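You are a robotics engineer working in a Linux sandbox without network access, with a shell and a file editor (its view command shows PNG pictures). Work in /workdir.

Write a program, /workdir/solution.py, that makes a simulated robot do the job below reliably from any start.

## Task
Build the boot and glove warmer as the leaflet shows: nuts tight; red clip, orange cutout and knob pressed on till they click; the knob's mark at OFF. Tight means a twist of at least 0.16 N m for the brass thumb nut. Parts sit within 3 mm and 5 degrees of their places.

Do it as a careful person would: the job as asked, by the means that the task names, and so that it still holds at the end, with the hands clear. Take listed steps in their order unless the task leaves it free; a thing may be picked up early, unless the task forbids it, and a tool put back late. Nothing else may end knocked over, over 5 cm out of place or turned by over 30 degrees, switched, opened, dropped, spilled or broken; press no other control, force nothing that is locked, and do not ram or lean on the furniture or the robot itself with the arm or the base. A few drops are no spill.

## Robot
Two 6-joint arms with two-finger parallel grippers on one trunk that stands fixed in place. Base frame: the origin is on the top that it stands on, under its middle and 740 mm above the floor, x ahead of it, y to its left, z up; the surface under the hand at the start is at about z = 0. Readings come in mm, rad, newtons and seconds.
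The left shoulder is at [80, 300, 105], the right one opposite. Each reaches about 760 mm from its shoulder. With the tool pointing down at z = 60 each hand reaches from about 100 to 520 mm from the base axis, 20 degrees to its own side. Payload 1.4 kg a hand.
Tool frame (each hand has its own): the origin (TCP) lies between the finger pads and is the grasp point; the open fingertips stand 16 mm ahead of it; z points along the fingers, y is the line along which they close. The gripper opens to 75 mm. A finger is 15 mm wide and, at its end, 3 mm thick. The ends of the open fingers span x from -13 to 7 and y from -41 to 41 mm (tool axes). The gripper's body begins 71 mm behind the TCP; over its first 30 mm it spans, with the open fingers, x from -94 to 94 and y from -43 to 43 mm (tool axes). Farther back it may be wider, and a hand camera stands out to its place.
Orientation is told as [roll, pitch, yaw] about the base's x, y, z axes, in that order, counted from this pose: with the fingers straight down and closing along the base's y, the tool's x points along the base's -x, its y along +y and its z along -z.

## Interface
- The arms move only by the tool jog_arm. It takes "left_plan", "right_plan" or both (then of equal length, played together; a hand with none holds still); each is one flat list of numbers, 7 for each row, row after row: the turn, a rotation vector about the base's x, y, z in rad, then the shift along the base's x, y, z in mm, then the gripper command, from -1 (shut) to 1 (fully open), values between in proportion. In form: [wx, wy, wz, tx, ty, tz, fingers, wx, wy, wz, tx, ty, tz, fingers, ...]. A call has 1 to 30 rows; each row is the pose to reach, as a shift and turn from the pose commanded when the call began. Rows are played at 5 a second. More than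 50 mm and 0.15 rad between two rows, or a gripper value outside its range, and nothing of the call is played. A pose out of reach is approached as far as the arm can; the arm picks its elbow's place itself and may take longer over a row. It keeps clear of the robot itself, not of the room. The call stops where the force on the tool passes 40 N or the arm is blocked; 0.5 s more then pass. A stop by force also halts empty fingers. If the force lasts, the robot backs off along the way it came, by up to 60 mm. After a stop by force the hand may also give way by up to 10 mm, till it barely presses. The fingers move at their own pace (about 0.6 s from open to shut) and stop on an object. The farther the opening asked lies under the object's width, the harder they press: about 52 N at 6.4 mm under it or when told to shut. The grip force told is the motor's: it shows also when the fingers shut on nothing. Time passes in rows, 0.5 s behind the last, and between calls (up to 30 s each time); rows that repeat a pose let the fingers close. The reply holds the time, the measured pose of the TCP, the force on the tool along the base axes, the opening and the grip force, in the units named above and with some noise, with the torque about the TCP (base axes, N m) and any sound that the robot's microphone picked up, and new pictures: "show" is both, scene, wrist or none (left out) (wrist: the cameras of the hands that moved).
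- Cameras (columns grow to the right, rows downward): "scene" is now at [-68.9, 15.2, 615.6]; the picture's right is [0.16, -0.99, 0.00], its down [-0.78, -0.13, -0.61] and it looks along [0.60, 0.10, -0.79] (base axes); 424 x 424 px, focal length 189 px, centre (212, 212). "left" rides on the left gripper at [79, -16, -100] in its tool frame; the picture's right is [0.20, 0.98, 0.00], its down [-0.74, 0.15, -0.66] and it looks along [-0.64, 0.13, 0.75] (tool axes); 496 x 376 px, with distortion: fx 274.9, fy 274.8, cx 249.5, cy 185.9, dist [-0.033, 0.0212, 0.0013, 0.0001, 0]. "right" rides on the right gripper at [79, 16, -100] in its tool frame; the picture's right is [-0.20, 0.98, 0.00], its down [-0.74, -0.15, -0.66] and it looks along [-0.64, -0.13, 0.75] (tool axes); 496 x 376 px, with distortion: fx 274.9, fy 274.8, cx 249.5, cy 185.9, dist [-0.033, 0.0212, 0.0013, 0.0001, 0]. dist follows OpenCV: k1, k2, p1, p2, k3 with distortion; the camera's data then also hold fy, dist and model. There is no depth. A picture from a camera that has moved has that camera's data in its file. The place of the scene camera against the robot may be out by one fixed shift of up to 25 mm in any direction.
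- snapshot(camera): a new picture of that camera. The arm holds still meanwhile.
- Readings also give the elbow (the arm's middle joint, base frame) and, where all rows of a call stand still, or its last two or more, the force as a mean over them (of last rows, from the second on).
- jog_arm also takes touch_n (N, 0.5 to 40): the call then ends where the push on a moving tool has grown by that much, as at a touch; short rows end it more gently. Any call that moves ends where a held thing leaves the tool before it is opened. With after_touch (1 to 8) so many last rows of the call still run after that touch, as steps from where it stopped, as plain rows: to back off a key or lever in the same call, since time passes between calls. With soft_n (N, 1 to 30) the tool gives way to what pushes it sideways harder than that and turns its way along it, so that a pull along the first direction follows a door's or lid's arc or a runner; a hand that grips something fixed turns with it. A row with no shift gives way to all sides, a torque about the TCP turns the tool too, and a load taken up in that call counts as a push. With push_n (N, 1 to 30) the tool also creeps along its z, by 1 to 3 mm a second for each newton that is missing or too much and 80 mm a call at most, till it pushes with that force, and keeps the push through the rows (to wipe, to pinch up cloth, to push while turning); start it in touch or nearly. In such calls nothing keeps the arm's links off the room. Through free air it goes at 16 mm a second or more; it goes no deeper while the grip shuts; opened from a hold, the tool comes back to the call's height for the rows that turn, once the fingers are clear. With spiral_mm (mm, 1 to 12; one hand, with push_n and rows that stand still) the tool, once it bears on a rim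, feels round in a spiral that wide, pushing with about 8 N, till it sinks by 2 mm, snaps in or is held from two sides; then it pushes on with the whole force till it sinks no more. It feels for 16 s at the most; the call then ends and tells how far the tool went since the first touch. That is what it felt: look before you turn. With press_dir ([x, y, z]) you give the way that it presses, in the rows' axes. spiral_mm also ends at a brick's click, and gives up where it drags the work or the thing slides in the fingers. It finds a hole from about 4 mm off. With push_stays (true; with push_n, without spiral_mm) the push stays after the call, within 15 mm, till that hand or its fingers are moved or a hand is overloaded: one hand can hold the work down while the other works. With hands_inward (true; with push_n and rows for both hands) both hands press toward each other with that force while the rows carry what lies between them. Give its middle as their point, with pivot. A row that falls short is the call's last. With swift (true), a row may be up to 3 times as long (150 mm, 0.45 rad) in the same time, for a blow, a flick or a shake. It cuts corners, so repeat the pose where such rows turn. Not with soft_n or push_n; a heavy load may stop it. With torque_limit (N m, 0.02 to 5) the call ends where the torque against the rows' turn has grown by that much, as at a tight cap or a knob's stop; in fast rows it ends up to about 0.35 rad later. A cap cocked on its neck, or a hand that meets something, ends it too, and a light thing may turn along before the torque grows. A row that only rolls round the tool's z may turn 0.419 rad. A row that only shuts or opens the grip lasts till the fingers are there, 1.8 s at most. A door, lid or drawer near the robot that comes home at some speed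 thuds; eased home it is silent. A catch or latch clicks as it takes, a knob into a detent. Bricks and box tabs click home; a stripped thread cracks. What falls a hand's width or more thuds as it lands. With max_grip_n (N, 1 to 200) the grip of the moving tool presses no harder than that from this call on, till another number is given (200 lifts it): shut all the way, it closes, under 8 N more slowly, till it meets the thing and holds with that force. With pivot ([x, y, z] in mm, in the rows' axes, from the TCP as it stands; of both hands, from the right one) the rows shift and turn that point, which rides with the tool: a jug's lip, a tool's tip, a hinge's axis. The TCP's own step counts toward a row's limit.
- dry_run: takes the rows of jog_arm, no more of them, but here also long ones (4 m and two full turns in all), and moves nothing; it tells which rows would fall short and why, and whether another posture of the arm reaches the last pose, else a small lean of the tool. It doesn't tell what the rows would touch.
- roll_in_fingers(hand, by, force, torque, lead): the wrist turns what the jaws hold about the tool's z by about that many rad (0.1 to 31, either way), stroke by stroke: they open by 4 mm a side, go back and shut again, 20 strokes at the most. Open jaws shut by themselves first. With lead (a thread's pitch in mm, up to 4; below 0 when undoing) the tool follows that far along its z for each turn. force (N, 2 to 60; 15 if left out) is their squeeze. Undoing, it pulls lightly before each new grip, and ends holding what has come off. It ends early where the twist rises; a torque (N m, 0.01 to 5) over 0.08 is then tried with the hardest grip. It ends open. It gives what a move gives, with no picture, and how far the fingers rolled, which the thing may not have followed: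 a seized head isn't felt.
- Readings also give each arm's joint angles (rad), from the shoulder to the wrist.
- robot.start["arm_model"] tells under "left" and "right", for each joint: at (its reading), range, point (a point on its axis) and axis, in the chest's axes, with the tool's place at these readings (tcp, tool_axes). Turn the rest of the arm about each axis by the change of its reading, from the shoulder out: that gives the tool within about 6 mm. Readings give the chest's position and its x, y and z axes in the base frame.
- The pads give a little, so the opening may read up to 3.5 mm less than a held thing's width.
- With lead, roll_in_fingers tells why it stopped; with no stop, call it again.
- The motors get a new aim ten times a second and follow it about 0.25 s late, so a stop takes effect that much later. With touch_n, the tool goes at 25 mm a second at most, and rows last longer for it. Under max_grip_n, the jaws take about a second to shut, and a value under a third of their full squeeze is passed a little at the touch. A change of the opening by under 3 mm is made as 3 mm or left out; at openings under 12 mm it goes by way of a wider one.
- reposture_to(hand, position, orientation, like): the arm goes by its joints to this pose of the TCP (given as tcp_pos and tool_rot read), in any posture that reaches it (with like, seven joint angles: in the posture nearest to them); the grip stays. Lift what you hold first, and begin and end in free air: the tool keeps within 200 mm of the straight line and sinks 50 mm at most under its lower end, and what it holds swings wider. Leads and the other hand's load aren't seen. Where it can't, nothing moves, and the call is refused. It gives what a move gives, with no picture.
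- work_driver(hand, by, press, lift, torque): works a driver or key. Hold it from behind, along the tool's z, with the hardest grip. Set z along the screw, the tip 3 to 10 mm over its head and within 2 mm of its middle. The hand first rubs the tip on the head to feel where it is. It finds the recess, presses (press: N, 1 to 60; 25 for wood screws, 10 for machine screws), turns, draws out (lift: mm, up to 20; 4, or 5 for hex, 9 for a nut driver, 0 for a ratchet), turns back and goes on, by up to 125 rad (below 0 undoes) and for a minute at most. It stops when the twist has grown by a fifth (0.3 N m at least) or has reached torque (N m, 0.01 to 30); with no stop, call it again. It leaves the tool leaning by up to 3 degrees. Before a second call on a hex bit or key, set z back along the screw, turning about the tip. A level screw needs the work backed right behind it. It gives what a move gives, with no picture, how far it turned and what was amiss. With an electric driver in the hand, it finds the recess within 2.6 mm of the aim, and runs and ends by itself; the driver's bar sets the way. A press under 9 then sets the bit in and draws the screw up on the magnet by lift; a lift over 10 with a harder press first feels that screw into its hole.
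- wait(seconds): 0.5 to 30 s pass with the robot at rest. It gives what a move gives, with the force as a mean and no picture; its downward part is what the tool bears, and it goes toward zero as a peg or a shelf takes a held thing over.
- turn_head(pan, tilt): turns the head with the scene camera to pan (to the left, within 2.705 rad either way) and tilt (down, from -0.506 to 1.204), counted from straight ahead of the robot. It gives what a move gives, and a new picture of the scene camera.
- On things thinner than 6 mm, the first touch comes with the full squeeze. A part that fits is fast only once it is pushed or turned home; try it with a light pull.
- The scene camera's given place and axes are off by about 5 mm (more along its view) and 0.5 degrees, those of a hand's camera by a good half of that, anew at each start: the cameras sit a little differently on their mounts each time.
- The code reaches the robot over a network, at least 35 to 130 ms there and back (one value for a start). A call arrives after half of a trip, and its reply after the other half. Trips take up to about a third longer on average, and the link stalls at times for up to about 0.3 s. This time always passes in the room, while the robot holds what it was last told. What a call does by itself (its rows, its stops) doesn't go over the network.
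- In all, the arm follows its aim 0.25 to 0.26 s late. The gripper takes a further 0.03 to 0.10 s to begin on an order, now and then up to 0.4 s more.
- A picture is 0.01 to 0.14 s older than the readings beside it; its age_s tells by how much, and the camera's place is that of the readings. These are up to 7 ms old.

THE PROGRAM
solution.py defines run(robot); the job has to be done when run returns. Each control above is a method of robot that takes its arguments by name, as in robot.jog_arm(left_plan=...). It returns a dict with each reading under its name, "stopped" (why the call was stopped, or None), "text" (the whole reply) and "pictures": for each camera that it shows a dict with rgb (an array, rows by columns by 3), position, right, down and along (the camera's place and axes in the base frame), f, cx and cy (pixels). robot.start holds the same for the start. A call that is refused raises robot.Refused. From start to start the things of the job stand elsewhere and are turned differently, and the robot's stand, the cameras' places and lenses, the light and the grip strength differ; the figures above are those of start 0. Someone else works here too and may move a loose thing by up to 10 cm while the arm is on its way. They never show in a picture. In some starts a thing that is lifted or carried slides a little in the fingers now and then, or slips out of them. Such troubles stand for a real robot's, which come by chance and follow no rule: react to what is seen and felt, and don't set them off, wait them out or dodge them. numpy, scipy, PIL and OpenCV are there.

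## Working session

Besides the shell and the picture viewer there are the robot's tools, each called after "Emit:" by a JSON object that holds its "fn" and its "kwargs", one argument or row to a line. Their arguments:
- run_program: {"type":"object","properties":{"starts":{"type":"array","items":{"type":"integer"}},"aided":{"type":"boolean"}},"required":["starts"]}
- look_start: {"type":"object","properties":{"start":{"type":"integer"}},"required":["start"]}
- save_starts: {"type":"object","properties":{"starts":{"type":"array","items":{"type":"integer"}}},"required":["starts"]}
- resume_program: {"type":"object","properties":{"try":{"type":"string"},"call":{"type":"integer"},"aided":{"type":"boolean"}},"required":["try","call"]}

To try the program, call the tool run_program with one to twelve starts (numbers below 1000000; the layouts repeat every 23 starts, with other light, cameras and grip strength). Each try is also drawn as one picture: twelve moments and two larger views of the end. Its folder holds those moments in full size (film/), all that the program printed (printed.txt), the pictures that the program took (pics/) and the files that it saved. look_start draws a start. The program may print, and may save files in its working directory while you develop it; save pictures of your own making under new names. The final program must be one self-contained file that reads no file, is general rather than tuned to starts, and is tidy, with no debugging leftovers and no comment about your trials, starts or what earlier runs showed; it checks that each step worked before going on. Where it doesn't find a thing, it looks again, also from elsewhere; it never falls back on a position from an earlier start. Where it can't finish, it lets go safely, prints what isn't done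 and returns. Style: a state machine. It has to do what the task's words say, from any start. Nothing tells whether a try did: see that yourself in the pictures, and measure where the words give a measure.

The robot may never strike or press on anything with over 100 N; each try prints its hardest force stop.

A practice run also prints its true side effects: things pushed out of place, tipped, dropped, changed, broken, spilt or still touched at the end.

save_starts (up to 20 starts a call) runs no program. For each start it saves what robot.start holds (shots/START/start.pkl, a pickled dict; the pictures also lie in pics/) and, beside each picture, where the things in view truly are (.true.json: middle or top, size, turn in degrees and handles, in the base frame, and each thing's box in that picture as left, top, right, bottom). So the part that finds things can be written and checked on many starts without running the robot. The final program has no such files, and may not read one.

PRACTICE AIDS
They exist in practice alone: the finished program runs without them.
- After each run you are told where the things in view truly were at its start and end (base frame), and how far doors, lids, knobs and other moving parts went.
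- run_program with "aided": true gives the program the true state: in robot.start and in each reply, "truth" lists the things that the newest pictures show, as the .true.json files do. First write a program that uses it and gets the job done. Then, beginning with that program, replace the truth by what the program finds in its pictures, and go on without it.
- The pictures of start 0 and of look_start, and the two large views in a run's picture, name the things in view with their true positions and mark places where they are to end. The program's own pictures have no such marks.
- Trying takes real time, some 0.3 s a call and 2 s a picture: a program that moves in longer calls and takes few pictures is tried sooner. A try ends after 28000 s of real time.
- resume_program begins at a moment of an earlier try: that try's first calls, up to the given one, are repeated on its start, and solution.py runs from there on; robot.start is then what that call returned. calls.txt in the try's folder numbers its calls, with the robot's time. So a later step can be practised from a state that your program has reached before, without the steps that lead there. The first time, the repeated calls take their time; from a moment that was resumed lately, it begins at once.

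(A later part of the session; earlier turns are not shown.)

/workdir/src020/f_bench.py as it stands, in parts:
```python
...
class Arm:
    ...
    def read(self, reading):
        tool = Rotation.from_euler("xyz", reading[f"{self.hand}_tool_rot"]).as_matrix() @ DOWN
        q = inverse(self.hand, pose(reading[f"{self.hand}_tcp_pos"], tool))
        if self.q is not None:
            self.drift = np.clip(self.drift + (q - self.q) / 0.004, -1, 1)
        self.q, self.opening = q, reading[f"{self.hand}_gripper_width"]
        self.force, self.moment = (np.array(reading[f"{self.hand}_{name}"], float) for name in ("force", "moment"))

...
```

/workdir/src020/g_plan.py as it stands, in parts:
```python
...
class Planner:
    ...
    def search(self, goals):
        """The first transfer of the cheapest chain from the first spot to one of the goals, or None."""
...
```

Emit:
{"fn": "run_program", "kwargs": {
  "starts": [25,34,37,38,40,26,29,30,31,32,33,35]
}}

```text
start 25: the program ran to its end; ended at 1531 s after 809 calls; force stops 0; side effects: none; picture: runs/020_start25/film.png
truly, at the start (base frame, mm): white fan wheel middle [445.0, -145.0, 20.0], turned -90.0 degrees; copper heater block middle [332.0, -369.0, 26.0], turned -86.0 degrees; green dust filter middle [455.0, -280.0, 29.0], turned -90.0 degrees; black charcoal filter middle [486.0, -391.0, 23.0], turned 106.0 degrees; black warmer deck middle [235.0, 423.0, 22.0], turned 81.0 degrees; long air pipe middle [496.0, 447.0, 81.0], turned -3.0 degrees; blue boot nozzle middle [402.0, 452.0, 32.0], turned 0.0 degrees; short air pipe middle [411.0, 352.0, 51.0], turned -10.0 degrees; yellow glove nozzle middle [285.0, -235.0, 32.0], turned -90.0 degrees; long air pipe middle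 [485.0, 330.0, 81.0], turned -131.0 degrees; blue boot nozzle middle [470.0, 240.0, 32.0], turned -79.0 degrees; short air pipe middle [476.0, 167.0, 51.0], turned -32.0 degrees; yellow glove nozzle middle [218.0, -338.0, 32.0], turned 99.0 degrees; red fan clip middle [460.0, -92.0, 12.0], turned 175.0 degrees; orange thermal cutout middle [530.0, -219.0, 8.0], turned 36.0 degrees; brass thumb nut middle [413.0, -393.0, 8.0], turned 85.0 degrees
truly, at the end (base frame, mm): black warmer deck middle [343.0, 55.0, 82.0], turned -90.0 degrees; long air pipe middle [387.0, 3.0, 147.0], turned -66.0 degrees; blue boot nozzle middle [386.0, 107.0, 232.0], turned -60.0 degrees; short air pipe middle [301.0, 107.0, 117.0], turned -111.0 degrees; yellow glove nozzle middle [301.0, 106.0, 172.0], turned -20.0 degrees; long air pipe middle [385.0, 107.0, 147.0], turned -165.0 degrees; blue boot nozzle middle [388.0, 2.0, 232.0], turned -54.0 degrees; short air pipe middle [302.0, 3.0, 117.0], turned -53.0 degrees; yellow glove nozzle middle [301.0, 3.0, 172.0], turned 88.0 degrees; brass thumb nut middle [345.0, -53.0, 80.0], turned 131.0 degrees; brass thumb nut middle [344.0, 163.0, 80.0], turned -170.0 degrees; white timer knob middle [234.0, 55.0, 46.0], turned -89.0 degrees

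start 34: the program ran to its end; ended at 1685 s after 814 calls; force stops 1, the hardest at 40 N; side effects: none; picture: runs/020_start34/film.png
truly, at the start (base frame, mm): white fan wheel middle [445.0, 5.0, 20.0], turned -90.0 degrees; copper heater block middle [455.0, -75.0, 26.0], turned -90.0 degrees; green dust filter middle [446.0, -256.0, 6.0], turned 92.0 degrees; black charcoal filter middle [381.0, -260.0, 8.0], turned 119.0 degrees; black warmer deck middle [224.0, 533.0, 22.0], turned 113.0 degrees; long air pipe middle [440.0, 577.0, 81.0], turned 78.0 degrees; blue boot nozzle middle [529.0, 472.0, 26.0], turned 172.0 degrees; short air pipe middle [463.0, 493.0, 51.0], turned 95.0 degrees; yellow glove nozzle middle [285.0, -85.0, 32.0], turned -90.0 degrees; long air pipe middle [410.0, 507.0, 81.0], turned 1.0 degrees; blue boot nozzle middle [472.0, 383.0, 32.0], turned 77.0 degrees; short air pipe middle [466.0, 184.0, 51.0], turned 7.0 degrees; yellow glove nozzle middle [285.0, -165.0, 32.0], turned -90.0 degrees; orange thermal cutout middle [357.0, -167.0, 14.0], turned 156.0 degrees; brass thumb nut middle [469.0, -176.0, 14.0], turned 98.0 degrees; brass thumb nut middle [519.0, -177.0, 8.0], turned 65.0 degrees
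truly, at the end (base frame, mm): black warmer deck middle [349.0, 204.0, 82.0], turned -91.0 degrees; long air pipe middle [391.0, 152.0, 147.0], turned -7.0 degrees; blue boot nozzle middle [391.0, 151.0, 232.0], turned 125.0 degrees; short air pipe middle [307.0, 153.0, 117.0], turned 51.0 degrees; yellow glove nozzle middle [307.0, 257.0, 172.0], turned -45.0 degrees; long air pipe middle [392.0, 256.0, 147.0], turned -31.0 degrees; blue boot nozzle middle [394.0, 256.0, 232.0], turned 68.0 degrees; short air pipe middle [308.0, 257.0, 117.0], turned 16.0 degrees; yellow glove nozzle middle [307.0, 153.0, 172.0], turned -52.0 degrees; brass thumb nut middle [349.0, 312.0, 80.0], turned 72.0 degrees; brass thumb nut middle [347.0, 96.0, 80.0], turned 43.0 degrees; white timer knob middle [238.0, 205.0, 46.0], turned -90.0 degrees; grey warmer case middle [323.0, 205.0, 47.0], turned -91.0 degrees; brown parts board middle [345.0, 205.0, 11.0], turned -90.0 degrees

start 37: the program ran to its end; ended at 1559 s after 782 calls; force stops 1, the hardest at 40 N; side effects: none; picture: runs/020_start37/film.png
truly, at the start (base frame, mm): white fan wheel middle [395.0, -45.0, 20.0], turned -90.0 degrees; copper heater block middle [441.0, -127.0, 26.0], turned 29.0 degrees; green dust filter middle [289.0, -295.0, 23.0], turned -100.0 degrees; black charcoal filter middle [483.0, -251.0, 11.0], turned 26.0 degrees; black warmer deck middle [173.0, 522.0, 22.0], turned -68.0 degrees; blue boot nozzle middle [471.0, 466.0, 26.0], turned -58.0 degrees; yellow glove nozzle middle [235.0, -135.0, 32.0], turned -90.0 degrees; long air pipe middle [348.0, 450.0, 81.0], turned -39.0 degrees; blue boot nozzle middle [350.0, 385.0, 32.0], turned -90.0 degrees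; short air pipe middle [434.0, 314.0, 51.0], turned -114.0 degrees; yellow glove nozzle middle [261.0, -232.0, 32.0], turned -90.0 degrees; orange thermal cutout middle [386.0, -179.0, 14.0], turned 60.0 degrees; brass thumb nut middle [325.0, -160.0, 14.0], turned -90.0 degrees; brass thumb nut middle [366.0, -286.0, 8.0], turned 127.0 degrees; white timer knob middle [163.0, -242.0, 16.0], turned 17.0 degrees; brown parts board middle [295.0, 155.0, 11.0], turned -90.0 degrees
truly, at the end (base frame, mm): black warmer deck middle [297.0, 154.0, 82.0], turned -90.0 degrees; long air pipe middle [339.0, 102.0, 147.0], turned 24.0 degrees; blue boot nozzle middle [339.0, 101.0, 232.0], turned -112.0 degrees; short air pipe middle [254.0, 102.0, 117.0], turned 8.0 degrees; yellow glove nozzle middle [255.0, 206.0, 172.0], turned -47.0 degrees; long air pipe middle [339.0, 206.0, 147.0], turned -84.0 degrees; blue boot nozzle middle [340.0, 205.0, 232.0], turned -117.0 degrees; short air pipe middle [255.0, 207.0, 117.0], turned -137.0 degrees; yellow glove nozzle middle [255.0, 103.0, 172.0], turned -38.0 degrees; brass thumb nut middle [298.0, 263.0, 80.0], turned -109.0 degrees; brass thumb nut middle [297.0, 47.0, 80.0], turned -100.0 degrees; white timer knob middle [188.0, 156.0, 46.0], turned -90.0 degrees; grey warmer case middle [273.0, 155.0, 47.0], turned -90.0 degrees; brown parts board middle [295.0, 155.0, 11.0], turned -90.0 degrees

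start 38: the program ran to its end; ended at 1575 s after 803 calls; force stops 0; side effects: none; picture: runs/020_start38/film.png
truly, at the start (base frame, mm): white fan wheel middle [445.0, 5.0, 20.0], turned -90.0 degrees; copper heater block middle [544.0, -89.0, 12.0], turned 153.0 degrees; green dust filter middle [534.0, -157.0, 6.0], turned -8.0 degrees; black charcoal filter middle [439.0, -168.0, 29.0], turned -90.0 degrees; black warmer deck middle [220.0, 525.0, 22.0], turned 60.0 degrees; long air pipe middle [409.0, 451.0, 81.0], turned 130.0 degrees; blue boot nozzle middle [397.0, 541.0, 32.0], turned 129.0 degrees; short air pipe middle [518.0, 522.0, 45.0], turned -109.0 degrees; yellow glove nozzle middle [285.0, -85.0, 32.0], turned -90.0 degrees; long air pipe middle [474.0, 652.0, 75.0], turned 164.0 degrees; blue boot nozzle middle [407.0, 384.0, 32.0], turned -24.0 degrees; short air pipe middle [456.0, 314.0, 51.0], turned -113.0 degrees; yellow glove nozzle middle [274.0, -186.0, 32.0], turned 25.0 degrees; red fan clip middle [462.0, 194.0, 12.0], turned 163.0 degrees; orange thermal cutout middle [461.0, -218.0, 14.0], turned 76.0 degrees; brass thumb nut middle [519.0, -224.0, 8.0], turned 162.0 degrees
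truly, at the end (base frame, mm): black warmer deck middle [344.0, 203.0, 82.0], turned -90.0 degrees; long air pipe middle [387.0, 255.0, 147.0], turned 108.0 degrees; blue boot nozzle middle [388.0, 150.0, 232.0], turned 64.0 degrees; short air pipe middle [302.0, 151.0, 117.0], turned 116.0 degrees; yellow glove nozzle middle [302.0, 255.0, 172.0], turned -30.0 degrees; long air pipe middle [387.0, 151.0, 147.0], turned 157.0 degrees; blue boot nozzle middle [388.0, 255.0, 232.0], turned 39.0 degrees; short air pipe middle [302.0, 255.0, 117.0], turned -134.0 degrees; yellow glove nozzle middle [303.0, 151.0, 172.0], turned 102.0 degrees; brass thumb nut middle [345.0, 96.0, 80.0], turned 144.0 degrees; brass thumb nut middle [345.0, 312.0, 80.0], turned -77.0 degrees; white timer knob middle [235.0, 204.0, 46.0], turned -89.0 degrees; grey warmer case middle [320.0, 204.0, 47.0], turned -90.0 degrees; brown parts board middle [345.0, 205.0, 11.0], turned -90.0 degrees

start 40: the program ran to its end; ended at 1790 s after 879 calls; force stops 0; side effects: none; picture: runs/020_start40/film.png
truly, at the start (base frame, mm): white fan wheel middle [445.0, 5.0, 20.0], turned -90.0 degrees; copper heater block middle [441.0, -86.0, 26.0], turned -70.0 degrees; green dust filter middle [535.0, -118.0, 6.0], turned -91.0 degrees; black charcoal filter middle [532.0, -209.0, 8.0], turned -1.0 degrees; black warmer deck middle [211.0, 571.0, 22.0], turned -107.0 degrees; blue boot nozzle middle [394.0, 469.0, 32.0], turned -163.0 degrees; short air pipe middle [513.0, 538.0, 45.0], turned 168.0 degrees; yellow glove nozzle middle [308.0, -190.0, 32.0], turned 143.0 degrees; long air pipe middle [465.0, 525.0, 81.0], turned -90.0 degrees; blue boot nozzle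 middle [407.0, 388.0, 32.0], turned -86.0 degrees; short air pipe middle [466.0, 194.0, 51.0], turned 106.0 degrees; yellow glove nozzle middle [205.0, -176.0, 32.0], turned -66.0 degrees; brass thumb nut middle [375.0, -110.0, 14.0], turned -90.0 degrees; brass thumb nut middle [363.0, -193.0, 14.0], turned 6.0 degrees; white timer knob middle [285.0, 5.0, 16.0], turned -90.0 degrees; brown parts board middle [345.0, 205.0, 11.0], turned -90.0 degrees
truly, at the end (base frame, mm): black warmer deck middle [346.0, 205.0, 82.0], turned -90.0 degrees; long air pipe middle [388.0, 153.0, 147.0], turned 139.0 degrees; blue boot nozzle middle [389.0, 153.0, 232.0], turned 144.0 degrees; short air pipe middle [304.0, 153.0, 117.0], turned 110.0 degrees; yellow glove nozzle middle [304.0, 154.0, 172.0], turned -148.0 degrees; long air pipe middle [388.0, 257.0, 147.0], turned -120.0 degrees; blue boot nozzle middle [390.0, 257.0, 232.0], turned -74.0 degrees; short air pipe middle [304.0, 257.0, 117.0], turned 99.0 degrees; yellow glove nozzle middle [303.0, 257.0, 172.0], turned -4.0 degrees; brass thumb nut middle [345.0, 313.0, 80.0], turned -109.0 degrees; brass thumb nut middle [345.0, 97.0, 80.0], turned -67.0 degrees; white timer knob middle [235.0, 205.0, 46.0], turned -91.0 degrees; grey warmer case middle [320.0, 205.0, 47.0], turned -90.0 degrees; brown parts board middle [345.0, 205.0, 11.0], turned -90.0 degrees

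start 26: the program ran to its end; ended at 2013 s after 943 calls; force stops 0; side effects: none; picture: runs/020_start26/film.png
truly, at the start (base frame, mm): white fan wheel middle [445.0, -95.0, 20.0], turned -90.0 degrees; copper heater block middle [478.0, -163.0, 26.0], turned -94.0 degrees; green dust filter middle [345.0, -355.0, 6.0], turned -61.0 degrees; black charcoal filter middle [473.0, -344.0, 23.0], turned 83.0 degrees; black warmer deck middle [275.0, 395.0, 22.0], turned -90.0 degrees; long air pipe middle [493.0, 412.0, 81.0], turned -55.0 degrees; blue boot nozzle middle [401.0, 436.0, 32.0], turned 139.0 degrees; yellow glove nozzle middle [285.0, -185.0, 32.0], turned -90.0 degrees; long air pipe middle [517.0, 517.0, 75.0], turned -179.0 degrees; blue boot nozzle middle [400.0, 335.0, 32.0], turned -90.0 degrees; short air pipe middle [394.0, 273.0, 51.0], turned -77.0 degrees; yellow glove nozzle middle [268.0, -292.0, 32.0], turned -124.0 degrees; orange thermal cutout middle [460.0, -304.0, 14.0], turned 146.0 degrees; brass thumb nut middle [442.0, -229.0, 14.0], turned -4.0 degrees; brass thumb nut middle [349.0, -263.0, 14.0], turned 48.0 degrees; white timer knob middle [285.0, -95.0, 16.0], turned -90.0 degrees
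truly, at the end (base frame, mm): black warmer deck middle [344.0, 106.0, 82.0], turned -90.0 degrees; long air pipe middle [386.0, 158.0, 147.0], turned -105.0 degrees; blue boot nozzle middle [388.0, 54.0, 232.0], turned 90.0 degrees; short air pipe middle [302.0, 53.0, 117.0], turned -161.0 degrees; yellow glove nozzle middle [302.0, 158.0, 172.0], turned -62.0 degrees; long air pipe middle [387.0, 54.0, 147.0], turned 120.0 degrees; blue boot nozzle middle [387.0, 158.0, 232.0], turned -122.0 degrees; short air pipe middle [302.0, 158.0, 117.0], turned -107.0 degrees; yellow glove nozzle middle [301.0, 54.0, 172.0], turned -36.0 degrees; brass thumb nut middle [345.0, -3.0, 80.0], turned -45.0 degrees; brass thumb nut middle [345.0, 213.0, 80.0], turned 19.0 degrees; white timer knob middle [235.0, 105.0, 46.0], turned -90.0 degrees; grey warmer case middle [320.0, 105.0, 47.0], turned -90.0 degrees; brown parts board middle [345.0, 105.0, 11.0], turned -90.0 degrees
truly, parts that move: boot dryer key slides from 0 (shut) to 4 (open) mm: -0 at the start, -0 to -0 on the way, -0 at the end

start 29: the program ran to its end; ended at 1467 s after 741 calls; force stops 0; side effects: none; picture: runs/020_start29/film.png
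truly, at the start (base frame, mm): white fan wheel middle [445.0, 5.0, 20.0], turned -90.0 degrees; copper heater block middle [461.0, -134.0, 26.0], turned 133.0 degrees; green dust filter middle [304.0, -260.0, 6.0], turned -93.0 degrees; black charcoal filter middle [516.0, -222.0, 23.0], turned 155.0 degrees; black warmer deck middle [220.0, 508.0, 22.0], turned -131.0 degrees; long air pipe middle [517.0, 529.0, 75.0], turned -79.0 degrees; short air pipe middle [519.0, 474.0, 45.0], turned 121.0 degrees; yellow glove nozzle middle [285.0, -85.0, 32.0], turned -90.0 degrees; long air pipe middle [597.0, 593.0, 15.0], turned 89.0 degrees; blue boot nozzle middle [400.0, 435.0, 32.0], turned -90.0 degrees; short air pipe middle [468.0, 235.0, 51.0], turned -28.0 degrees; yellow glove nozzle middle [213.0, -167.0, 32.0], turned -160.0 degrees; orange thermal cutout middle [411.0, -58.0, 14.0], turned 147.0 degrees; brass thumb nut middle [386.0, -235.0, 8.0], turned 103.0 degrees; brass thumb nut middle [441.0, -197.0, 14.0], turned -118.0 degrees; white timer knob middle [285.0, 5.0, 16.0], turned -90.0 degrees
truly, at the end (base frame, mm): black warmer deck middle [345.0, 206.0, 82.0], turned -90.0 degrees; long air pipe middle [387.0, 258.0, 147.0], turned -150.0 degrees; blue boot nozzle middle [389.0, 152.0, 232.0], turned -40.0 degrees; short air pipe middle [302.0, 154.0, 117.0], turned -48.0 degrees; yellow glove nozzle middle [302.0, 258.0, 172.0], turned -52.0 degrees; long air pipe middle [387.0, 153.0, 147.0], turned -79.0 degrees; blue boot nozzle middle [388.0, 258.0, 232.0], turned -103.0 degrees; short air pipe middle [303.0, 258.0, 117.0], turned -37.0 degrees; yellow glove nozzle middle [303.0, 155.0, 172.0], turned -113.0 degrees; brass thumb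 nut middle [345.0, 97.0, 80.0], turned -111.0 degrees; brass thumb nut middle [345.0, 313.0, 80.0], turned -138.0 degrees; white timer knob middle [235.0, 205.0, 46.0], turned -90.0 degrees; grey warmer case middle [320.0, 205.0, 47.0], turned -90.0 degrees; brown parts board middle [345.0, 205.0, 11.0], turned -90.0 degrees

start 30: the program ran to its end; ended at 1459 s after 761 calls; force stops 0; side effects: none; picture: runs/020_start30/film.png
truly, at the start (base frame, mm): white fan wheel middle [445.0, 5.0, 20.0], turned -90.0 degrees; copper heater block middle [494.0, -60.0, 26.0], turned 71.0 degrees; green dust filter middle [524.0, -136.0, 6.0], turned 64.0 degrees; black charcoal filter middle [409.0, -203.0, 29.0], turned 153.0 degrees; black warmer deck middle [201.0, 503.0, 22.0], turned -103.0 degrees; long air pipe middle [415.0, 727.0, 16.0], turned -180.0 degrees; short air pipe middle [421.0, 452.0, 51.0], turned -78.0 degrees; yellow glove nozzle middle [285.0, -85.0, 32.0], turned -90.0 degrees; long air pipe middle [588.0, 562.0, 16.0], turned 89.0 degrees; blue boot nozzle middle [391.0, 392.0, 32.0], turned -87.0 degrees; short air pipe middle [486.0, 169.0, 51.0], turned -174.0 degrees; yellow glove nozzle middle [285.0, -165.0, 32.0], turned -90.0 degrees; red fan clip middle [476.0, 109.0, 12.0], turned -153.0 degrees; orange thermal cutout middle [505.0, -240.0, 8.0], turned -157.0 degrees; brass thumb nut middle [428.0, -136.0, 14.0], turned 101.0 degrees; brass thumb nut middle [356.0, -245.0, 8.0], turned 173.0 degrees
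truly, at the end (base frame, mm): black warmer deck middle [344.0, 206.0, 82.0], turned -90.0 degrees; long air pipe middle [386.0, 257.0, 147.0], turned -35.0 degrees; blue boot nozzle middle [386.0, 154.0, 232.0], turned -96.0 degrees; short air pipe middle [302.0, 258.0, 117.0], turned -108.0 degrees; yellow glove nozzle middle [301.0, 258.0, 172.0], turned -39.0 degrees; long air pipe middle [386.0, 153.0, 147.0], turned -123.0 degrees; blue boot nozzle middle [387.0, 257.0, 232.0], turned -79.0 degrees; short air pipe middle [302.0, 154.0, 117.0], turned 176.0 degrees; yellow glove nozzle middle [301.0, 154.0, 172.0], turned -54.0 degrees; brass thumb nut middle [345.0, 97.0, 80.0], turned 109.0 degrees; white timer knob middle [235.0, 205.0, 46.0], turned -90.0 degrees; grey warmer case middle [320.0, 205.0, 47.0], turned -90.0 degrees; brown parts board middle [345.0, 205.0, 11.0], turned -90.0 degrees

start 31: the program ran to its end; ended at 1640 s after 828 calls; force stops 1, the hardest at 40 N; side effects: none; picture: runs/020_start31/film.png
truly, at the start (base frame, mm): white fan wheel middle [445.0, 5.0, 20.0], turned -90.0 degrees; copper heater block middle [460.0, -117.0, 26.0], turned 6.0 degrees; green dust filter middle [343.0, -253.0, 9.0], turned 90.0 degrees; black charcoal filter middle [537.0, -73.0, 8.0], turned -12.0 degrees; black warmer deck middle [212.0, 543.0, 22.0], turned -129.0 degrees; long air pipe middle [599.0, 621.0, 15.0], turned -88.0 degrees; blue boot nozzle middle [514.0, 518.0, 30.0], turned -114.0 degrees; short air pipe middle [398.0, 441.0, 51.0], turned -135.0 degrees; yellow glove nozzle middle [285.0, -85.0, 32.0], turned -90.0 degrees; blue boot nozzle middle [466.0, 154.0, 32.0], turned -145.0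 degrees; short air pipe middle [479.0, 220.0, 51.0], turned 136.0 degrees; yellow glove nozzle middle [297.0, -191.0, 32.0], turned -52.0 degrees; orange thermal cutout middle [518.0, -217.0, 8.0], turned 80.0 degrees; brass thumb nut middle [375.0, -110.0, 14.0], turned -90.0 degrees; brass thumb nut middle [451.0, -241.0, 8.0], turned 160.0 degrees; white timer knob middle [285.0, 5.0, 16.0], turned -90.0 degrees
truly, at the end (base frame, mm): black warmer deck middle [349.0, 203.0, 82.0], turned -91.0 degrees; long air pipe middle [391.0, 150.0, 147.0], turned 128.0 degrees; blue boot nozzle middle [393.0, 255.0, 232.0], turned -114.0 degrees; short air pipe middle [307.0, 256.0, 117.0], turned -167.0 degrees; yellow glove nozzle middle [307.0, 256.0, 172.0], turned -43.0 degrees; long air pipe middle [392.0, 255.0, 147.0], turned -167.0 degrees; blue boot nozzle middle [393.0, 150.0, 232.0], turned 141.0 degrees; short air pipe middle [306.0, 152.0, 117.0], turned 116.0 degrees; yellow glove nozzle middle [306.0, 151.0, 172.0], turned -20.0 degrees; brass thumb nut middle [351.0, 312.0, 80.0], turned -101.0 degrees; brass thumb nut middle [346.0, 96.0, 80.0], turned -66.0 degrees; white timer knob middle [239.0, 207.0, 46.0], turned -91.0 degrees; grey warmer case middle [324.0, 205.0, 47.0], turned -91.0 degrees; brown parts board middle [345.0, 205.0, 11.0], turned -90.0 degrees

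start 32: the program ran to its end; ended at 1560 s after 774 calls; force stops 0; side effects: none; picture: runs/020_start32/film.png
truly, at the start (base frame, mm): white fan wheel middle [407.0, -128.0, 20.0], turned -117.0 degrees; copper heater block middle [441.0, -392.0, 23.0], turned 177.0 degrees; green dust filter middle [423.0, -264.0, 29.0], turned 92.0 degrees; black charcoal filter middle [349.0, -340.0, 29.0], turned 8.0 degrees; black warmer deck middle [225.0, 345.0, 22.0], turned -90.0 degrees; long air pipe middle [400.0, 478.0, 81.0], turned -60.0 degrees; blue boot nozzle middle [369.0, 346.0, 32.0], turned -101.0 degrees; short air pipe middle [349.0, 290.0, 51.0], turned 156.0 degrees; yellow glove nozzle middle [235.0, -235.0, 32.0], turned -90.0 degrees; long air pipe middle [438.0, 356.0, 81.0], turned 34.0 degrees; blue boot nozzle middle [417.0, 193.0, 32.0], turned 173.0 degrees; short air pipe middle [405.0, 126.0, 51.0], turned -92.0 degrees; yellow glove nozzle middle [235.0, -315.0, 32.0], turned -90.0 degrees; orange thermal cutout middle [380.0, -393.0, 8.0], turned 27.0 degrees; brass thumb nut middle [325.0, -260.0, 14.0], turned -90.0 degrees; brass thumb nut middle [298.0, -394.0, 8.0], turned -39.0 degrees
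truly, at the end (base frame, mm): black warmer deck middle [294.0, 53.0, 82.0], turned -90.0 degrees; long air pipe middle [336.0, 105.0, 147.0], turned -101.0 degrees; blue boot nozzle middle [337.0, 106.0, 232.0], turned -131.0 degrees; short air pipe middle [251.0, 105.0, 117.0], turned 126.0 degrees; yellow glove nozzle middle [250.0, 105.0, 172.0], turned -34.0 degrees; long air pipe middle [336.0, 1.0, 147.0], turned -15.0 degrees; blue boot nozzle middle [336.0, 1.0, 232.0], turned -116.0 degrees; short air pipe middle [252.0, 1.0, 117.0], turned -126.0 degrees; yellow glove nozzle middle [250.0, 1.0, 172.0], turned 20.0 degrees; brass thumb nut middle [295.0, 162.0, 80.0], turned -68.0 degrees; brass thumb nut middle [295.0, -54.0, 80.0], turned 57.0 degrees; white timer knob middle [185.0, 54.0, 46.0], turned -89.0 degrees; grey warmer case middle [270.0, 54.0, 47.0], turned -90.0 degrees
truly, parts that move: boot dryer key slides from 0 (shut) to 4 (open) mm: -0 at the start, -0 to -0 on the way, -0 at the end

start 33: the program ran to its end; ended at 1549 s after 766 calls; force stops 0; side effects: none; picture: runs/020_start33/film.png
truly, at the start (base frame, mm): white fan wheel middle [445.0, 5.0, 20.0], turned -90.0 degrees; copper heater block middle [476.0, -71.0, 26.0], turned 119.0 degrees; green dust filter middle [384.0, -150.0, 29.0], turned -88.0 degrees; black charcoal filter middle [448.0, -216.0, 29.0], turned 143.0 degrees; black warmer deck middle [275.0, 495.0, 22.0], turned -90.0 degrees; long air pipe middle [601.0, 586.0, 15.0], turned 89.0 degrees; blue boot nozzle middle [424.0, 563.0, 32.0], turned -75.0 degrees; yellow glove nozzle middle [204.0, -178.0, 32.0], turned 145.0 degrees; long air pipe middle [597.0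, 505.0, 15.0], turned 88.0 degrees; blue boot nozzle middle [400.0, 435.0, 32.0], turned -90.0 degrees; short air pipe middle [484.0, 128.0, 51.0], turned 94.0 degrees; yellow glove nozzle middle [274.0, -184.0, 32.0], turned 168.0 degrees; brass thumb nut middle [327.0, -240.0, 8.0], turned 40.0 degrees; brass thumb nut middle [385.0, -244.0, 8.0], turned 146.0 degrees; white timer knob middle [285.0, 5.0, 16.0], turned -90.0 degrees; grey warmer case middle [320.0, 205.0, 47.0], turned -90.0 degrees
truly, at the end (base frame, mm): black warmer deck middle [345.0, 206.0, 82.0], turned -90.0 degrees; long air pipe middle [387.0, 154.0, 147.0], turned 124.0 degrees; blue boot nozzle middle [388.0, 154.0, 232.0], turned -137.0 degrees; short air pipe middle [303.0, 154.0, 117.0], turned -102.0 degrees; yellow glove nozzle middle [303.0, 259.0, 172.0], turned -150.0 degrees; long air pipe middle [387.0, 258.0, 147.0], turned -132.0 degrees; blue boot nozzle middle [388.0, 258.0, 232.0], turned -114.0 degrees; short air pipe middle [303.0, 258.0, 117.0], turned 98.0 degrees; yellow glove nozzle middle [302.0, 155.0, 172.0], turned -156.0 degrees; brass thumb nut middle [345.0, 97.0, 80.0], turned 71.0 degrees; white timer knob middle [234.0, 205.0, 46.0], turned -89.0 degrees; grey warmer case middle [319.0, 205.0, 47.0], turned -90.0 degrees; brown parts board middle [345.0, 205.0, 11.0], turned -90.0 degrees

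start 35: the program ran to its end; ended at 1723 s after 827 calls; force stops 0; side effects: none; picture: runs/020_start35/film.png
truly, at the start (base frame, mm): white fan wheel middle [445.0, 5.0, 20.0], turned -90.0 degrees; copper heater block middle [437.0, -124.0, 26.0], turned 149.0 degrees; green dust filter middle [528.0, -103.0, 9.0], turned 0.0 degrees; black charcoal filter middle [507.0, -59.0, 28.0], turned 98.0 degrees; black warmer deck middle [251.0, 546.0, 22.0], turned -88.0 degrees; short air pipe middle [439.0, 450.0, 51.0], turned 1.0 degrees; yellow glove nozzle middle [285.0, -85.0, 32.0], turned -90.0 degrees; long air pipe middle [489.0, 548.0, 81.0], turned -28.0 degrees; blue boot nozzle middle [469.0, 243.0, 32.0], turned 94.0 degrees; short air pipe middle [482.0, 306.0, 51.0], turned 133.0 degrees; yellow glove nozzle middle [192.0, -168.0, 32.0], turned 89.0 degrees; red fan clip middle [457.0, 128.0, 12.0], turned -140.0 degrees; orange thermal cutout middle [317.0, -231.0, 11.0], turned -42.0 degrees; brass thumb nut middle [517.0, -241.0, 8.0], turned 151.0 degrees; brass thumb nut middle [380.0, -233.0, 9.0], turned 10.0 degrees; white timer knob middle [285.0, 5.0, 16.0], turned -90.0 degrees
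truly, at the end (base frame, mm): black warmer deck middle [344.0, 205.0, 82.0], turned -90.0 degrees; long air pipe middle [387.0, 257.0, 147.0], turned -112.0 degrees; blue boot nozzle middle [388.0, 257.0, 232.0], turned -171.0 degrees; short air pipe middle [302.0, 257.0, 117.0], turned -27.0 degrees; yellow glove nozzle middle [302.0, 257.0, 172.0], turned -45.0 degrees; long air pipe middle [386.0, 153.0, 147.0], turned -84.0 degrees; blue boot nozzle middle [387.0, 153.0, 232.0], turned 124.0 degrees; short air pipe middle [303.0, 153.0, 117.0], turned 106.0 degrees; yellow glove nozzle middle [302.0, 153.0, 172.0], turned 143.0 degrees; brass thumb nut middle [344.0, 97.0, 80.0], turned 142.0 degrees; brass thumb nut middle [345.0, 313.0, 80.0], turned 0.0 degrees; white timer knob middle [235.0, 205.0, 46.0], turned -91.0 degrees; grey warmer case middle [320.0, 205.0, 47.0], turned -90.0 degrees; brown parts board middle [345.0, 205.0, 11.0], turned -90.0 degrees
```

```bash
cd /workdir && for s in 25 34 37 38 40 26 29 30 31 32 33 35; do echo "== $s: $(grep -c '^Fitted' runs/020_start$s/log.txt) fitted; $(grep -E 'built|Not done|Traceback' runs/020_start$s/log.txt | tr '\n' ' ') $(tail -1 runs/020_start$s/log.txt)"; grep -E '^Setback|STOP' runs/020_start$s/log.txt | cut -c1-150; done; ls runs/020_start25
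```

```text
== 25: 18 fitted;   1531 end; cpu 167 real 3632
  803 STOP ["left joints allow a turn about the tool's z of: [3.84, -0.349]", 'stopped in row 4 (left hand): the torque grew by the amount asked; the 
 1023 STOP ["right joints allow a turn about the tool's z of: [1.745, -2.443]", 'stopped in row 5 (right hand): the torque grew by the amount asked; t
Setback: the blue nozzle doesn't sit right
Setback: the blue nozzle has moved
== 34: 18 fitted;   1685 end; cpu 270 real 3727
Setback: the orange cutout isn't where it was
  726 STOP ["left joints allow a turn about the tool's z of: [0.873, -3.316]", 'stops so far: 1, the hardest at 40 N', 'stopped in row 2 (left hand): 
Setback: the deck doesn't sit right
 1038 STOP ["left joints allow a turn about the tool's z of: [0.524, -3.665]", 'stops so far: 1, the hardest at 40 N', 'stopped in row 14 (left hand):
 1300 STOP ["left joints allow a turn about the tool's z of: [3.84, -0.349]", 'stops so far: 1, the hardest at 40 N', 'stopped in row 4 (left hand): t
== 37: 18 fitted;   1559 end; cpu 177 real 3351
  576 STOP ["left joints allow a turn about the tool's z of: [4.189, 0.0]", 'stops so far: 1, the hardest at 40 N', 'stopped in row 1 (left hand): the
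  892 STOP ["left joints allow a turn about the tool's z of: [0.698, -3.491]", 'stops so far: 1, the hardest at 40 N', 'stopped in row 13 (left hand):
 1136 STOP ["left joints allow a turn about the tool's z of: [4.014, -0.175]", 'stops so far: 1, the hardest at 40 N', 'stopped in row 3 (left hand): 
== 38: 18 fitted;   1575 end; cpu 191 real 3395
  934 STOP ["left joints allow a turn about the tool's z of: [1.047, -3.142]", 'stopped in row 10 (left hand): the torque grew by the amount asked; th
 1187 STOP ["left joints allow a turn about the tool's z of: [0.873, -3.316]", 'stopped in row 11 (left hand): the torque grew by the amount asked; th
Setback: the short pipe has moved
== 40: 18 fitted;   1790 end; cpu 160 real 4202
  832 STOP ["left joints allow a turn about the tool's z of: [0.524, -3.665]", 'stopped in row 15 (left hand): the torque grew by the amount asked; th
 1084 STOP ["left joints allow a turn about the tool's z of: [1.745, -2.269]", 'stopped in row 4 (left hand): the torque grew by the amount asked; the
Setback: the long pipe didn't find its seat
Setback: the long pipe didn't find its seat
== 26: 18 fitted;   2013 end; cpu 533 real 4341
Setback: the heater is held awkwardly
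 1365 STOP ["left joints allow a turn about the tool's z of: [0.698, -3.491]", 'stopped in row 13 (left hand): the torque grew by the amount asked; th
 1613 STOP ["right joints allow a turn about the tool's z of: [0.698, -3.316]", 'stopped in row 12 (right hand): the torque grew by the amount asked; 
== 29: 18 fitted;   1467 end; cpu 162 real 3213
  834 STOP ["left joints allow a turn about the tool's z of: [0.873, -3.491]", 'stopped in row 13 (left hand): the torque grew by the amount asked; th
 1065 STOP ["left joints allow a turn about the tool's z of: [0.349, -3.84]", 'stopped in row 16 (left hand): the torque grew by the amount asked; the
== 30: 18 fitted;   1459 end; cpu 168 real 3115
Setback: the dust filter has moved
  849 STOP ["left joints allow a turn about the tool's z of: [0.873, -3.491]", 'stopped in row 13 (left hand): the torque grew by the amount asked; th
 1077 STOP ["left joints allow a turn about the tool's z of: [0.873, -3.316]", 'stopped in row 11 (left hand): the torque grew by the amount asked; th
== 31: 18 fitted;   1640 end; cpu 201 real 3546
Setback: the heater isn't where it was
  638 STOP ["left joints allow a turn about the tool's z of: [4.014, -0.175]", 'stops so far: 1, the hardest at 40 N', 'stopped in row 6 (left hand): 
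  952 STOP ["left joints allow a turn about the tool's z of: [0.698, -3.665]", 'stops so far: 1, the hardest at 40 N', 'stopped in row 14 (left hand):
 1206 STOP ["left joints allow a turn about the tool's z of: [0.349, -3.84]", 'stops so far: 1, the hardest at 40 N', 'stopped in row 17 (left hand): 
== 32: 18 fitted;   1560 end; cpu 147 real 3468
Setback: the thumb nut is held awkwardly
  852 STOP ["left joints allow a turn about the tool's z of: [0.0, -4.189]", 'stopped in row 18 (left hand): the held thing left the tool; the command
  871 STOP ["left joints allow a turn about the tool's z of: [3.316, -0.873]", 'stopped in row 9 (left hand): the torque grew by the amount asked; the
 1120 STOP ["right joints allow a turn about the tool's z of: [3.84, -0.349]", 'stopped in row 3 (right hand): the torque grew by the amount asked; th
Setback: the blue nozzle isn't where it was
== 33: 18 fitted;   1549 end; cpu 166 real 3374
Setback: the orange cutout isn't where it was
  860 STOP ["left joints allow a turn about the tool's z of: [0.349, -3.84]", 'stopped in row 16 (left hand): the torque grew by the amount asked; the
 1119 STOP ["left joints allow a turn about the tool's z of: [0.349, -3.84]", 'stopped in row 16 (left hand): the torque grew by the amount asked; the
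== 35: 18 fitted;   1723 end; cpu 225 real 3668
  337 STOP ["left joints allow a turn about the tool's z of: [2.443, -1.571]", 'stopped in row 5 (left hand): the held thing left the tool; the comman
Setback: the left arm was stopped: stopped in row 5 (left hand): the held thing left the tool; the commanded pose is now the measured one
  401 STOP ["left joints allow a turn about the tool's z of: [3.665, -0.524]", 'stopped in row 23 (left hand): the held thing left the tool; the comma
Setback: the left arm was stopped: stopped in row 23 (left hand): the held thing left the tool; the commanded pose is now the measured one
 1050 STOP ["left joints allow a turn about the tool's z of: [0.873, -3.316]", 'stopped in row 11 (left hand): the torque grew by the amount asked; th
 1296 STOP ["left joints allow a turn about the tool's z of: [0.873, -3.316]", 'stopped in row 12 (left hand): the torque grew by the amount asked; th
calls.txt
ck103.pkl
ck111.pkl
ck127.pkl
ck136.pkl
ck151.pkl
ck159.pkl
ck174.pkl
ck183.pkl
ck199.pkl
ck208.pkl
ck222.pkl
ck230.pkl
ck246.pkl
ck254.pkl
ck269.pkl
ck280.pkl
ck297.pkl
ck307.pkl
ck321.pkl
ck405.pkl
ck413.pkl
ck427.pkl
ck512.pkl
ck522.pkl
ck539.pkl
ck548.pkl
ck567.pkl
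ck574.pkl
ck594.pkl
ck603.pkl
ck622.pkl
ck632.pkl
ck650.pkl
ck658.pkl
ck675.pkl
ck685.pkl
ck703.pkl
ck71.pkl
ck712.pkl
ck735.pkl
ck738.pkl
ck744.pkl
ck754.pkl
ck761.pkl
ck769.pkl
ck776.pkl
ck784.pkl
ck80.pkl
ck808.pkl
ck87.pkl
ck96.pkl
film
film.png
log.txt
pics
printed.txt
solution.py
trace.pkl
views
```

View /workdir/runs/020_start31/film.png

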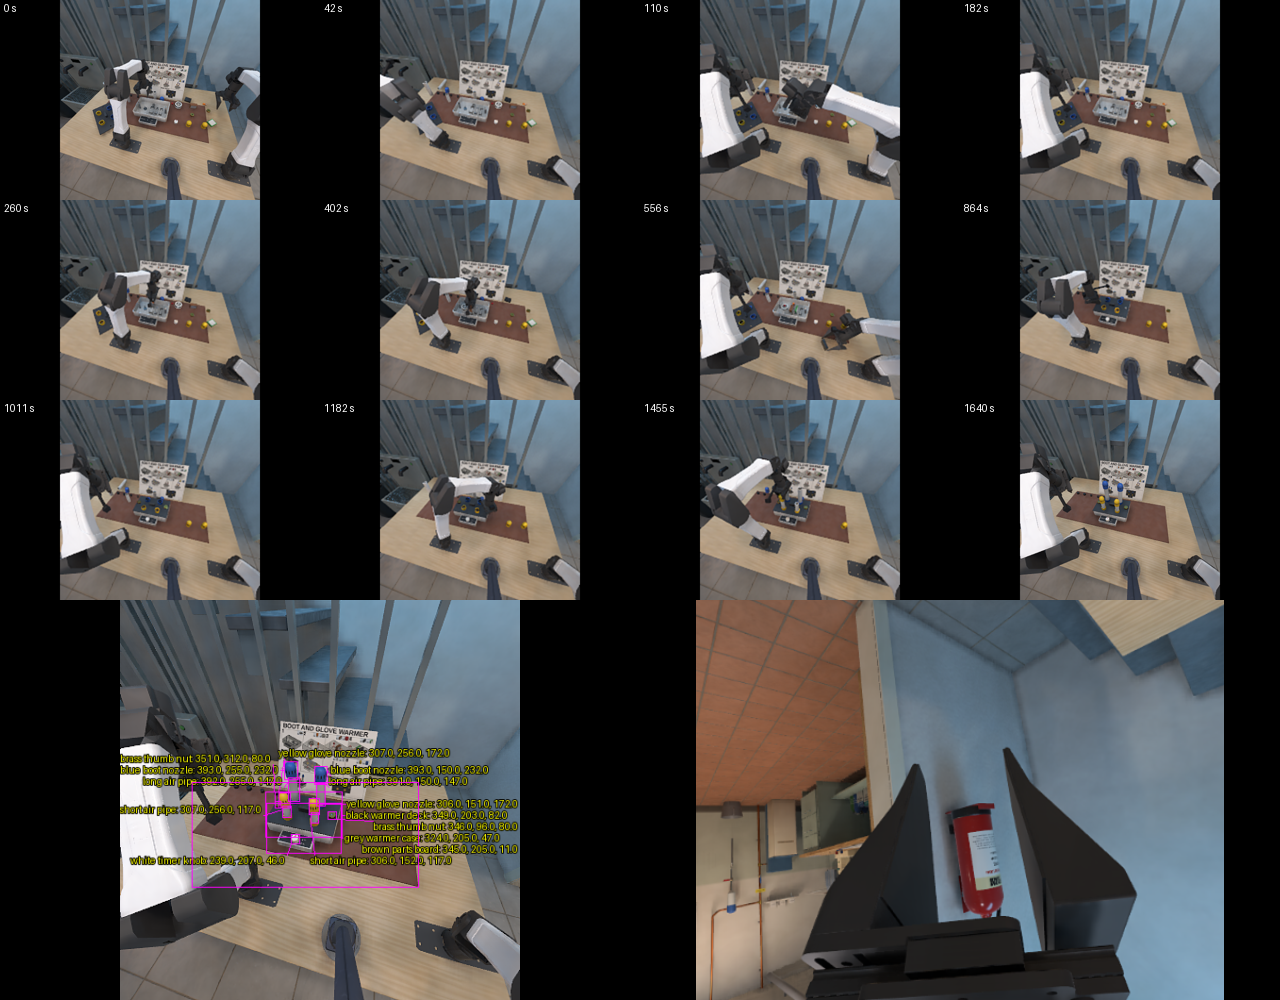

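```bash
cd /workdir && cat > sm.py <<'EOF'
import re,sys,glob
for d in sorted(glob.glob(f'runs/{sys.argv[1]}_start*')):
    L=open(d+'/log.txt').read().splitlines();out=[];last=eased=None;snap=False;tw=None;hov=0
    for l in L:
        m=re.search(r'seating (\S+) (\d+) \[(.*?)\]',l)
        if m: last=(float(m[1]),[float(x) for x in m[3].split()])
        m=re.search(r'eased \[(.*?)\]',l)
        if m: eased=float(m[1].split()[5])
        if 'hover' in l: hov+=1
        if 'snap' in l: snap=True
        if l.startswith('Fitted'):
            n=l.split()[-1][:3]
            out.append(f"{n} {last[0]:.1f}/{last[1][5]:.1f}/{eased:.0f}"+('S' if snap else '')+(f'h{hov}' if hov>2 else ''));snap=False;hov=0
    print(d[-7:],' '.join(out))
EOF
python3 sm.py 020
```

```text
start25 cut 0.8/-0.2/-1S whe 0.6/-0.2/-0 hea 0.9/-0.6/-1 cli 0.8/-0.1/1S fil 0.9/-0.4/0 fil 0.6/-0.9/-1 dec 0.7/0.0/0 kno 0.8/0.6/-0S nut 0.7/-0.0/8 nut 0.7/1.4/8 pip 0.8/0.1/-0 pip 0.8/0.0/0 pip 0.8/-0.1/0 pip 0.8/-0.6/-0 noz 0.8/2.1/2 noz 0.7/-0.1/0 noz 0.9/0.3/0 noz 0.9/0.9/0h4
start26 cut 0.8/-0.2/-1S whe 0.6/0.0/0 hea 0.8/0.3/1 cli 0.8/0.1/0S fil 0.8/-0.0/-0 fil 0.7/-0.8/1 dec 0.7/0.1/0 kno 0.9/0.8/-1S nut 0.7/1.3/8 nut 0.7/0.1/7 pip 0.8/-1.3/-1 pip 0.8/0.7/-1 pip 0.8/-0.4/0 pip 0.8/-0.4/-0 noz 0.8/-0.0/0 noz 0.8/0.5/1 noz 0.9/0.7/1 noz 0.8/0.5/0
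start29 cut 0.8/-0.6/-0S whe 0.7/0.1/0 hea 1.0/-0.2/-0 cli 0.8/-0.0/1S fil 0.8/-0.4/-1 fil 0.8/-0.4/-2 dec 0.8/0.6/0 kno 0.7/0.6/-0S nut 0.7/1.4/8 nut 0.7/-0.6/8 pip 0.8/-0.2/-0 pip 0.9/0.5/0 pip 0.8/0.5/1 pip 0.9/0.2/-0 noz 0.8/-0.3/0 noz 0.7/0.6/1 noz 0.9/0.7/1 noz 0.8/1.3/1
start30 cut 0.8/-0.2/-1S whe 0.6/0.2/-0 hea 0.8/-0.7/-1 cli 0.7/-0.2/-0S fil 0.9/-0.4/-0 fil 0.8/-0.3/-2 dec 0.7/0.6/2 kno 0.7/1.4/2S nut 0.6/1.7/7 nut 0.6/0.4/8 pip 0.7/-0.7/0 pip 0.8/1.0/1 pip 0.9/-0.4/-1 pip 0.9/0.1/-0 noz 0.7/-0.6/0 noz 0.7/0.2/0 noz 0.8/0.7/1 noz 0.9/0.6/0
start31 cut 0.8/-0.4/-1S whe 0.7/0.0/-0 hea 0.8/-0.5/-0 cli 0.7/-0.2/-0S fil 0.8/-0.4/-0 fil 0.7/-1.3/-1 dec 0.8/0.4/1 kno 0.8/-0.1/1Sh3 nut 0.6/-1.3/10 nut 0.6/-1.2/7 pip 0.8/-0.5/-0 pip 0.7/-1.1/-0 pip 0.8/0.5/0 pip 0.9/-0.2/-0 noz 0.7/-0.7/0 noz 0.7/0.5/0 noz 0.8/0.7/1 noz 0.8/1.3/1
start32 cut 0.8/0.5/-2S whe 0.7/-0.2/2 hea 0.9/0.2/1 cli 0.8/0.5/-0S fil 0.8/-0.5/0 fil 0.6/-0.7/-1 dec 0.8/0.1/1 kno 0.8/1.3/1S nut 0.8/1.3/6 nut 0.7/-0.3/8 pip 0.9/0.1/0 pip 0.9/0.6/1 pip 0.8/0.1/1 pip 0.8/-0.4/-0 noz 0.8/0.1/0 noz 0.7/0.6/1 noz 0.8/1.0/0 noz 0.8/0.5/0
start33 cut 0.8/-0.0/-1S whe 0.6/0.1/-0 hea 0.8/-0.2/0 cli 0.7/-0.1/-1S fil 0.8/0.3/2 fil 0.8/-0.4/-0 dec 0.7/0.1/0 kno 0.8/0.3/2S nut 0.7/1.2/8 nut 0.7/-0.2/10 pip 0.7/0.2/-0 pip 0.7/-1.0/1 pip 0.9/0.3/-0 pip 0.7/-0.8/-1 noz 0.6/1.5/0 noz 0.7/0.0/0 noz 0.8/1.2/0 noz 0.8/0.6/1
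start34 cut 0.8/-0.1/-1S whe 0.6/0.1/-0 hea 0.9/-0.6/-1 cli 0.8/-0.2/0S fil 0.8/0.1/-0 fil 0.8/-1.3/0 dec 0.8/0.5/0 kno 0.8/-0.2/-1S nut 0.7/-1.0/8 nut 0.7/-0.6/9 pip 0.8/-0.9/-1 pip 0.8/-0.2/-1 pip 0.8/-0.6/0 pip 0.8/-0.7/-1 noz 0.8/-0.2/0 noz 0.7/1.7/-0 noz 0.8/0.9/1 noz 0.8/0.2/0
start35 cut 0.8/-0.4/-1S whe 0.6/0.2/0 hea 0.8/-0.5/-0 cli 0.6/-0.2/0S fil 0.8/-0.2/1 fil 0.9/-0.1/1 dec 0.7/0.3/-0 kno 0.7/0.2/0S nut 0.6/-0.1/8 nut 0.6/0.5/8 pip 0.7/-1.1/0 pip 0.7/0.2/0 pip 0.8/-0.3/1 pip 0.8/-0.5/-0 noz 0.7/0.8/1 noz 0.7/1.9/0 noz 0.9/0.7/0 noz 0.8/-0.5/0
start37 cut 0.8/-0.1/-0S whe 0.6/-0.2/0 hea 0.9/-0.0/-0 cli 0.8/0.0/0S fil 0.8/-0.1/-0 fil 0.8/-0.7/-1 dec 0.8/0.6/0 kno 0.8/0.7/0S nut 0.7/-0.8/9 nut 0.8/0.7/7 pip 0.8/-0.1/-0 pip 0.8/-0.5/2 pip 0.8/0.0/-0 pip 0.8/-0.3/1 noz 0.8/1.4/-0 noz 0.8/0.6/0 noz 0.9/0.8/1 noz 0.9/0.3/1
start38 cut 0.8/-0.2/-1S whe 0.7/0.1/-1 hea 0.9/-0.4/0 cli 0.7/-0.2/1S fil 0.9/-0.2/-0 fil 0.8/0.0/-1 dec 0.8/0.3/0 kno 0.8/0.5/1S nut 0.7/-0.9/7 nut 0.7/-1.1/9 pip 0.8/0.4/0 pip 0.9/0.6/1 pip 0.8/0.0/0 pip 0.8/0.1/0 noz 0.8/-0.8/0 noz 0.8/0.1/0 noz 0.9/0.7/1 noz 0.9/1.1/1
start40 cut 0.8/-0.3/-1S whe 0.7/0.1/0 hea 0.9/0.1/0 cli 0.8/-0.0/0S fil 0.8/0.2/1 fil 0.9/-0.6/-0 dec 0.8/0.4/0 kno 0.8/1.3/2S nut 0.6/-0.1/9 nut 0.6/-0.8/6 pip 0.8/-0.9/-1 pip 0.9/-0.2/-0 pip 0.8/-0.4/-0 pip 0.8/0.2/1h30 noz 0.7/0.1/0 noz 0.8/0.5/0 noz 0.9/1.2/1 noz 0.8/1.1/1
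```

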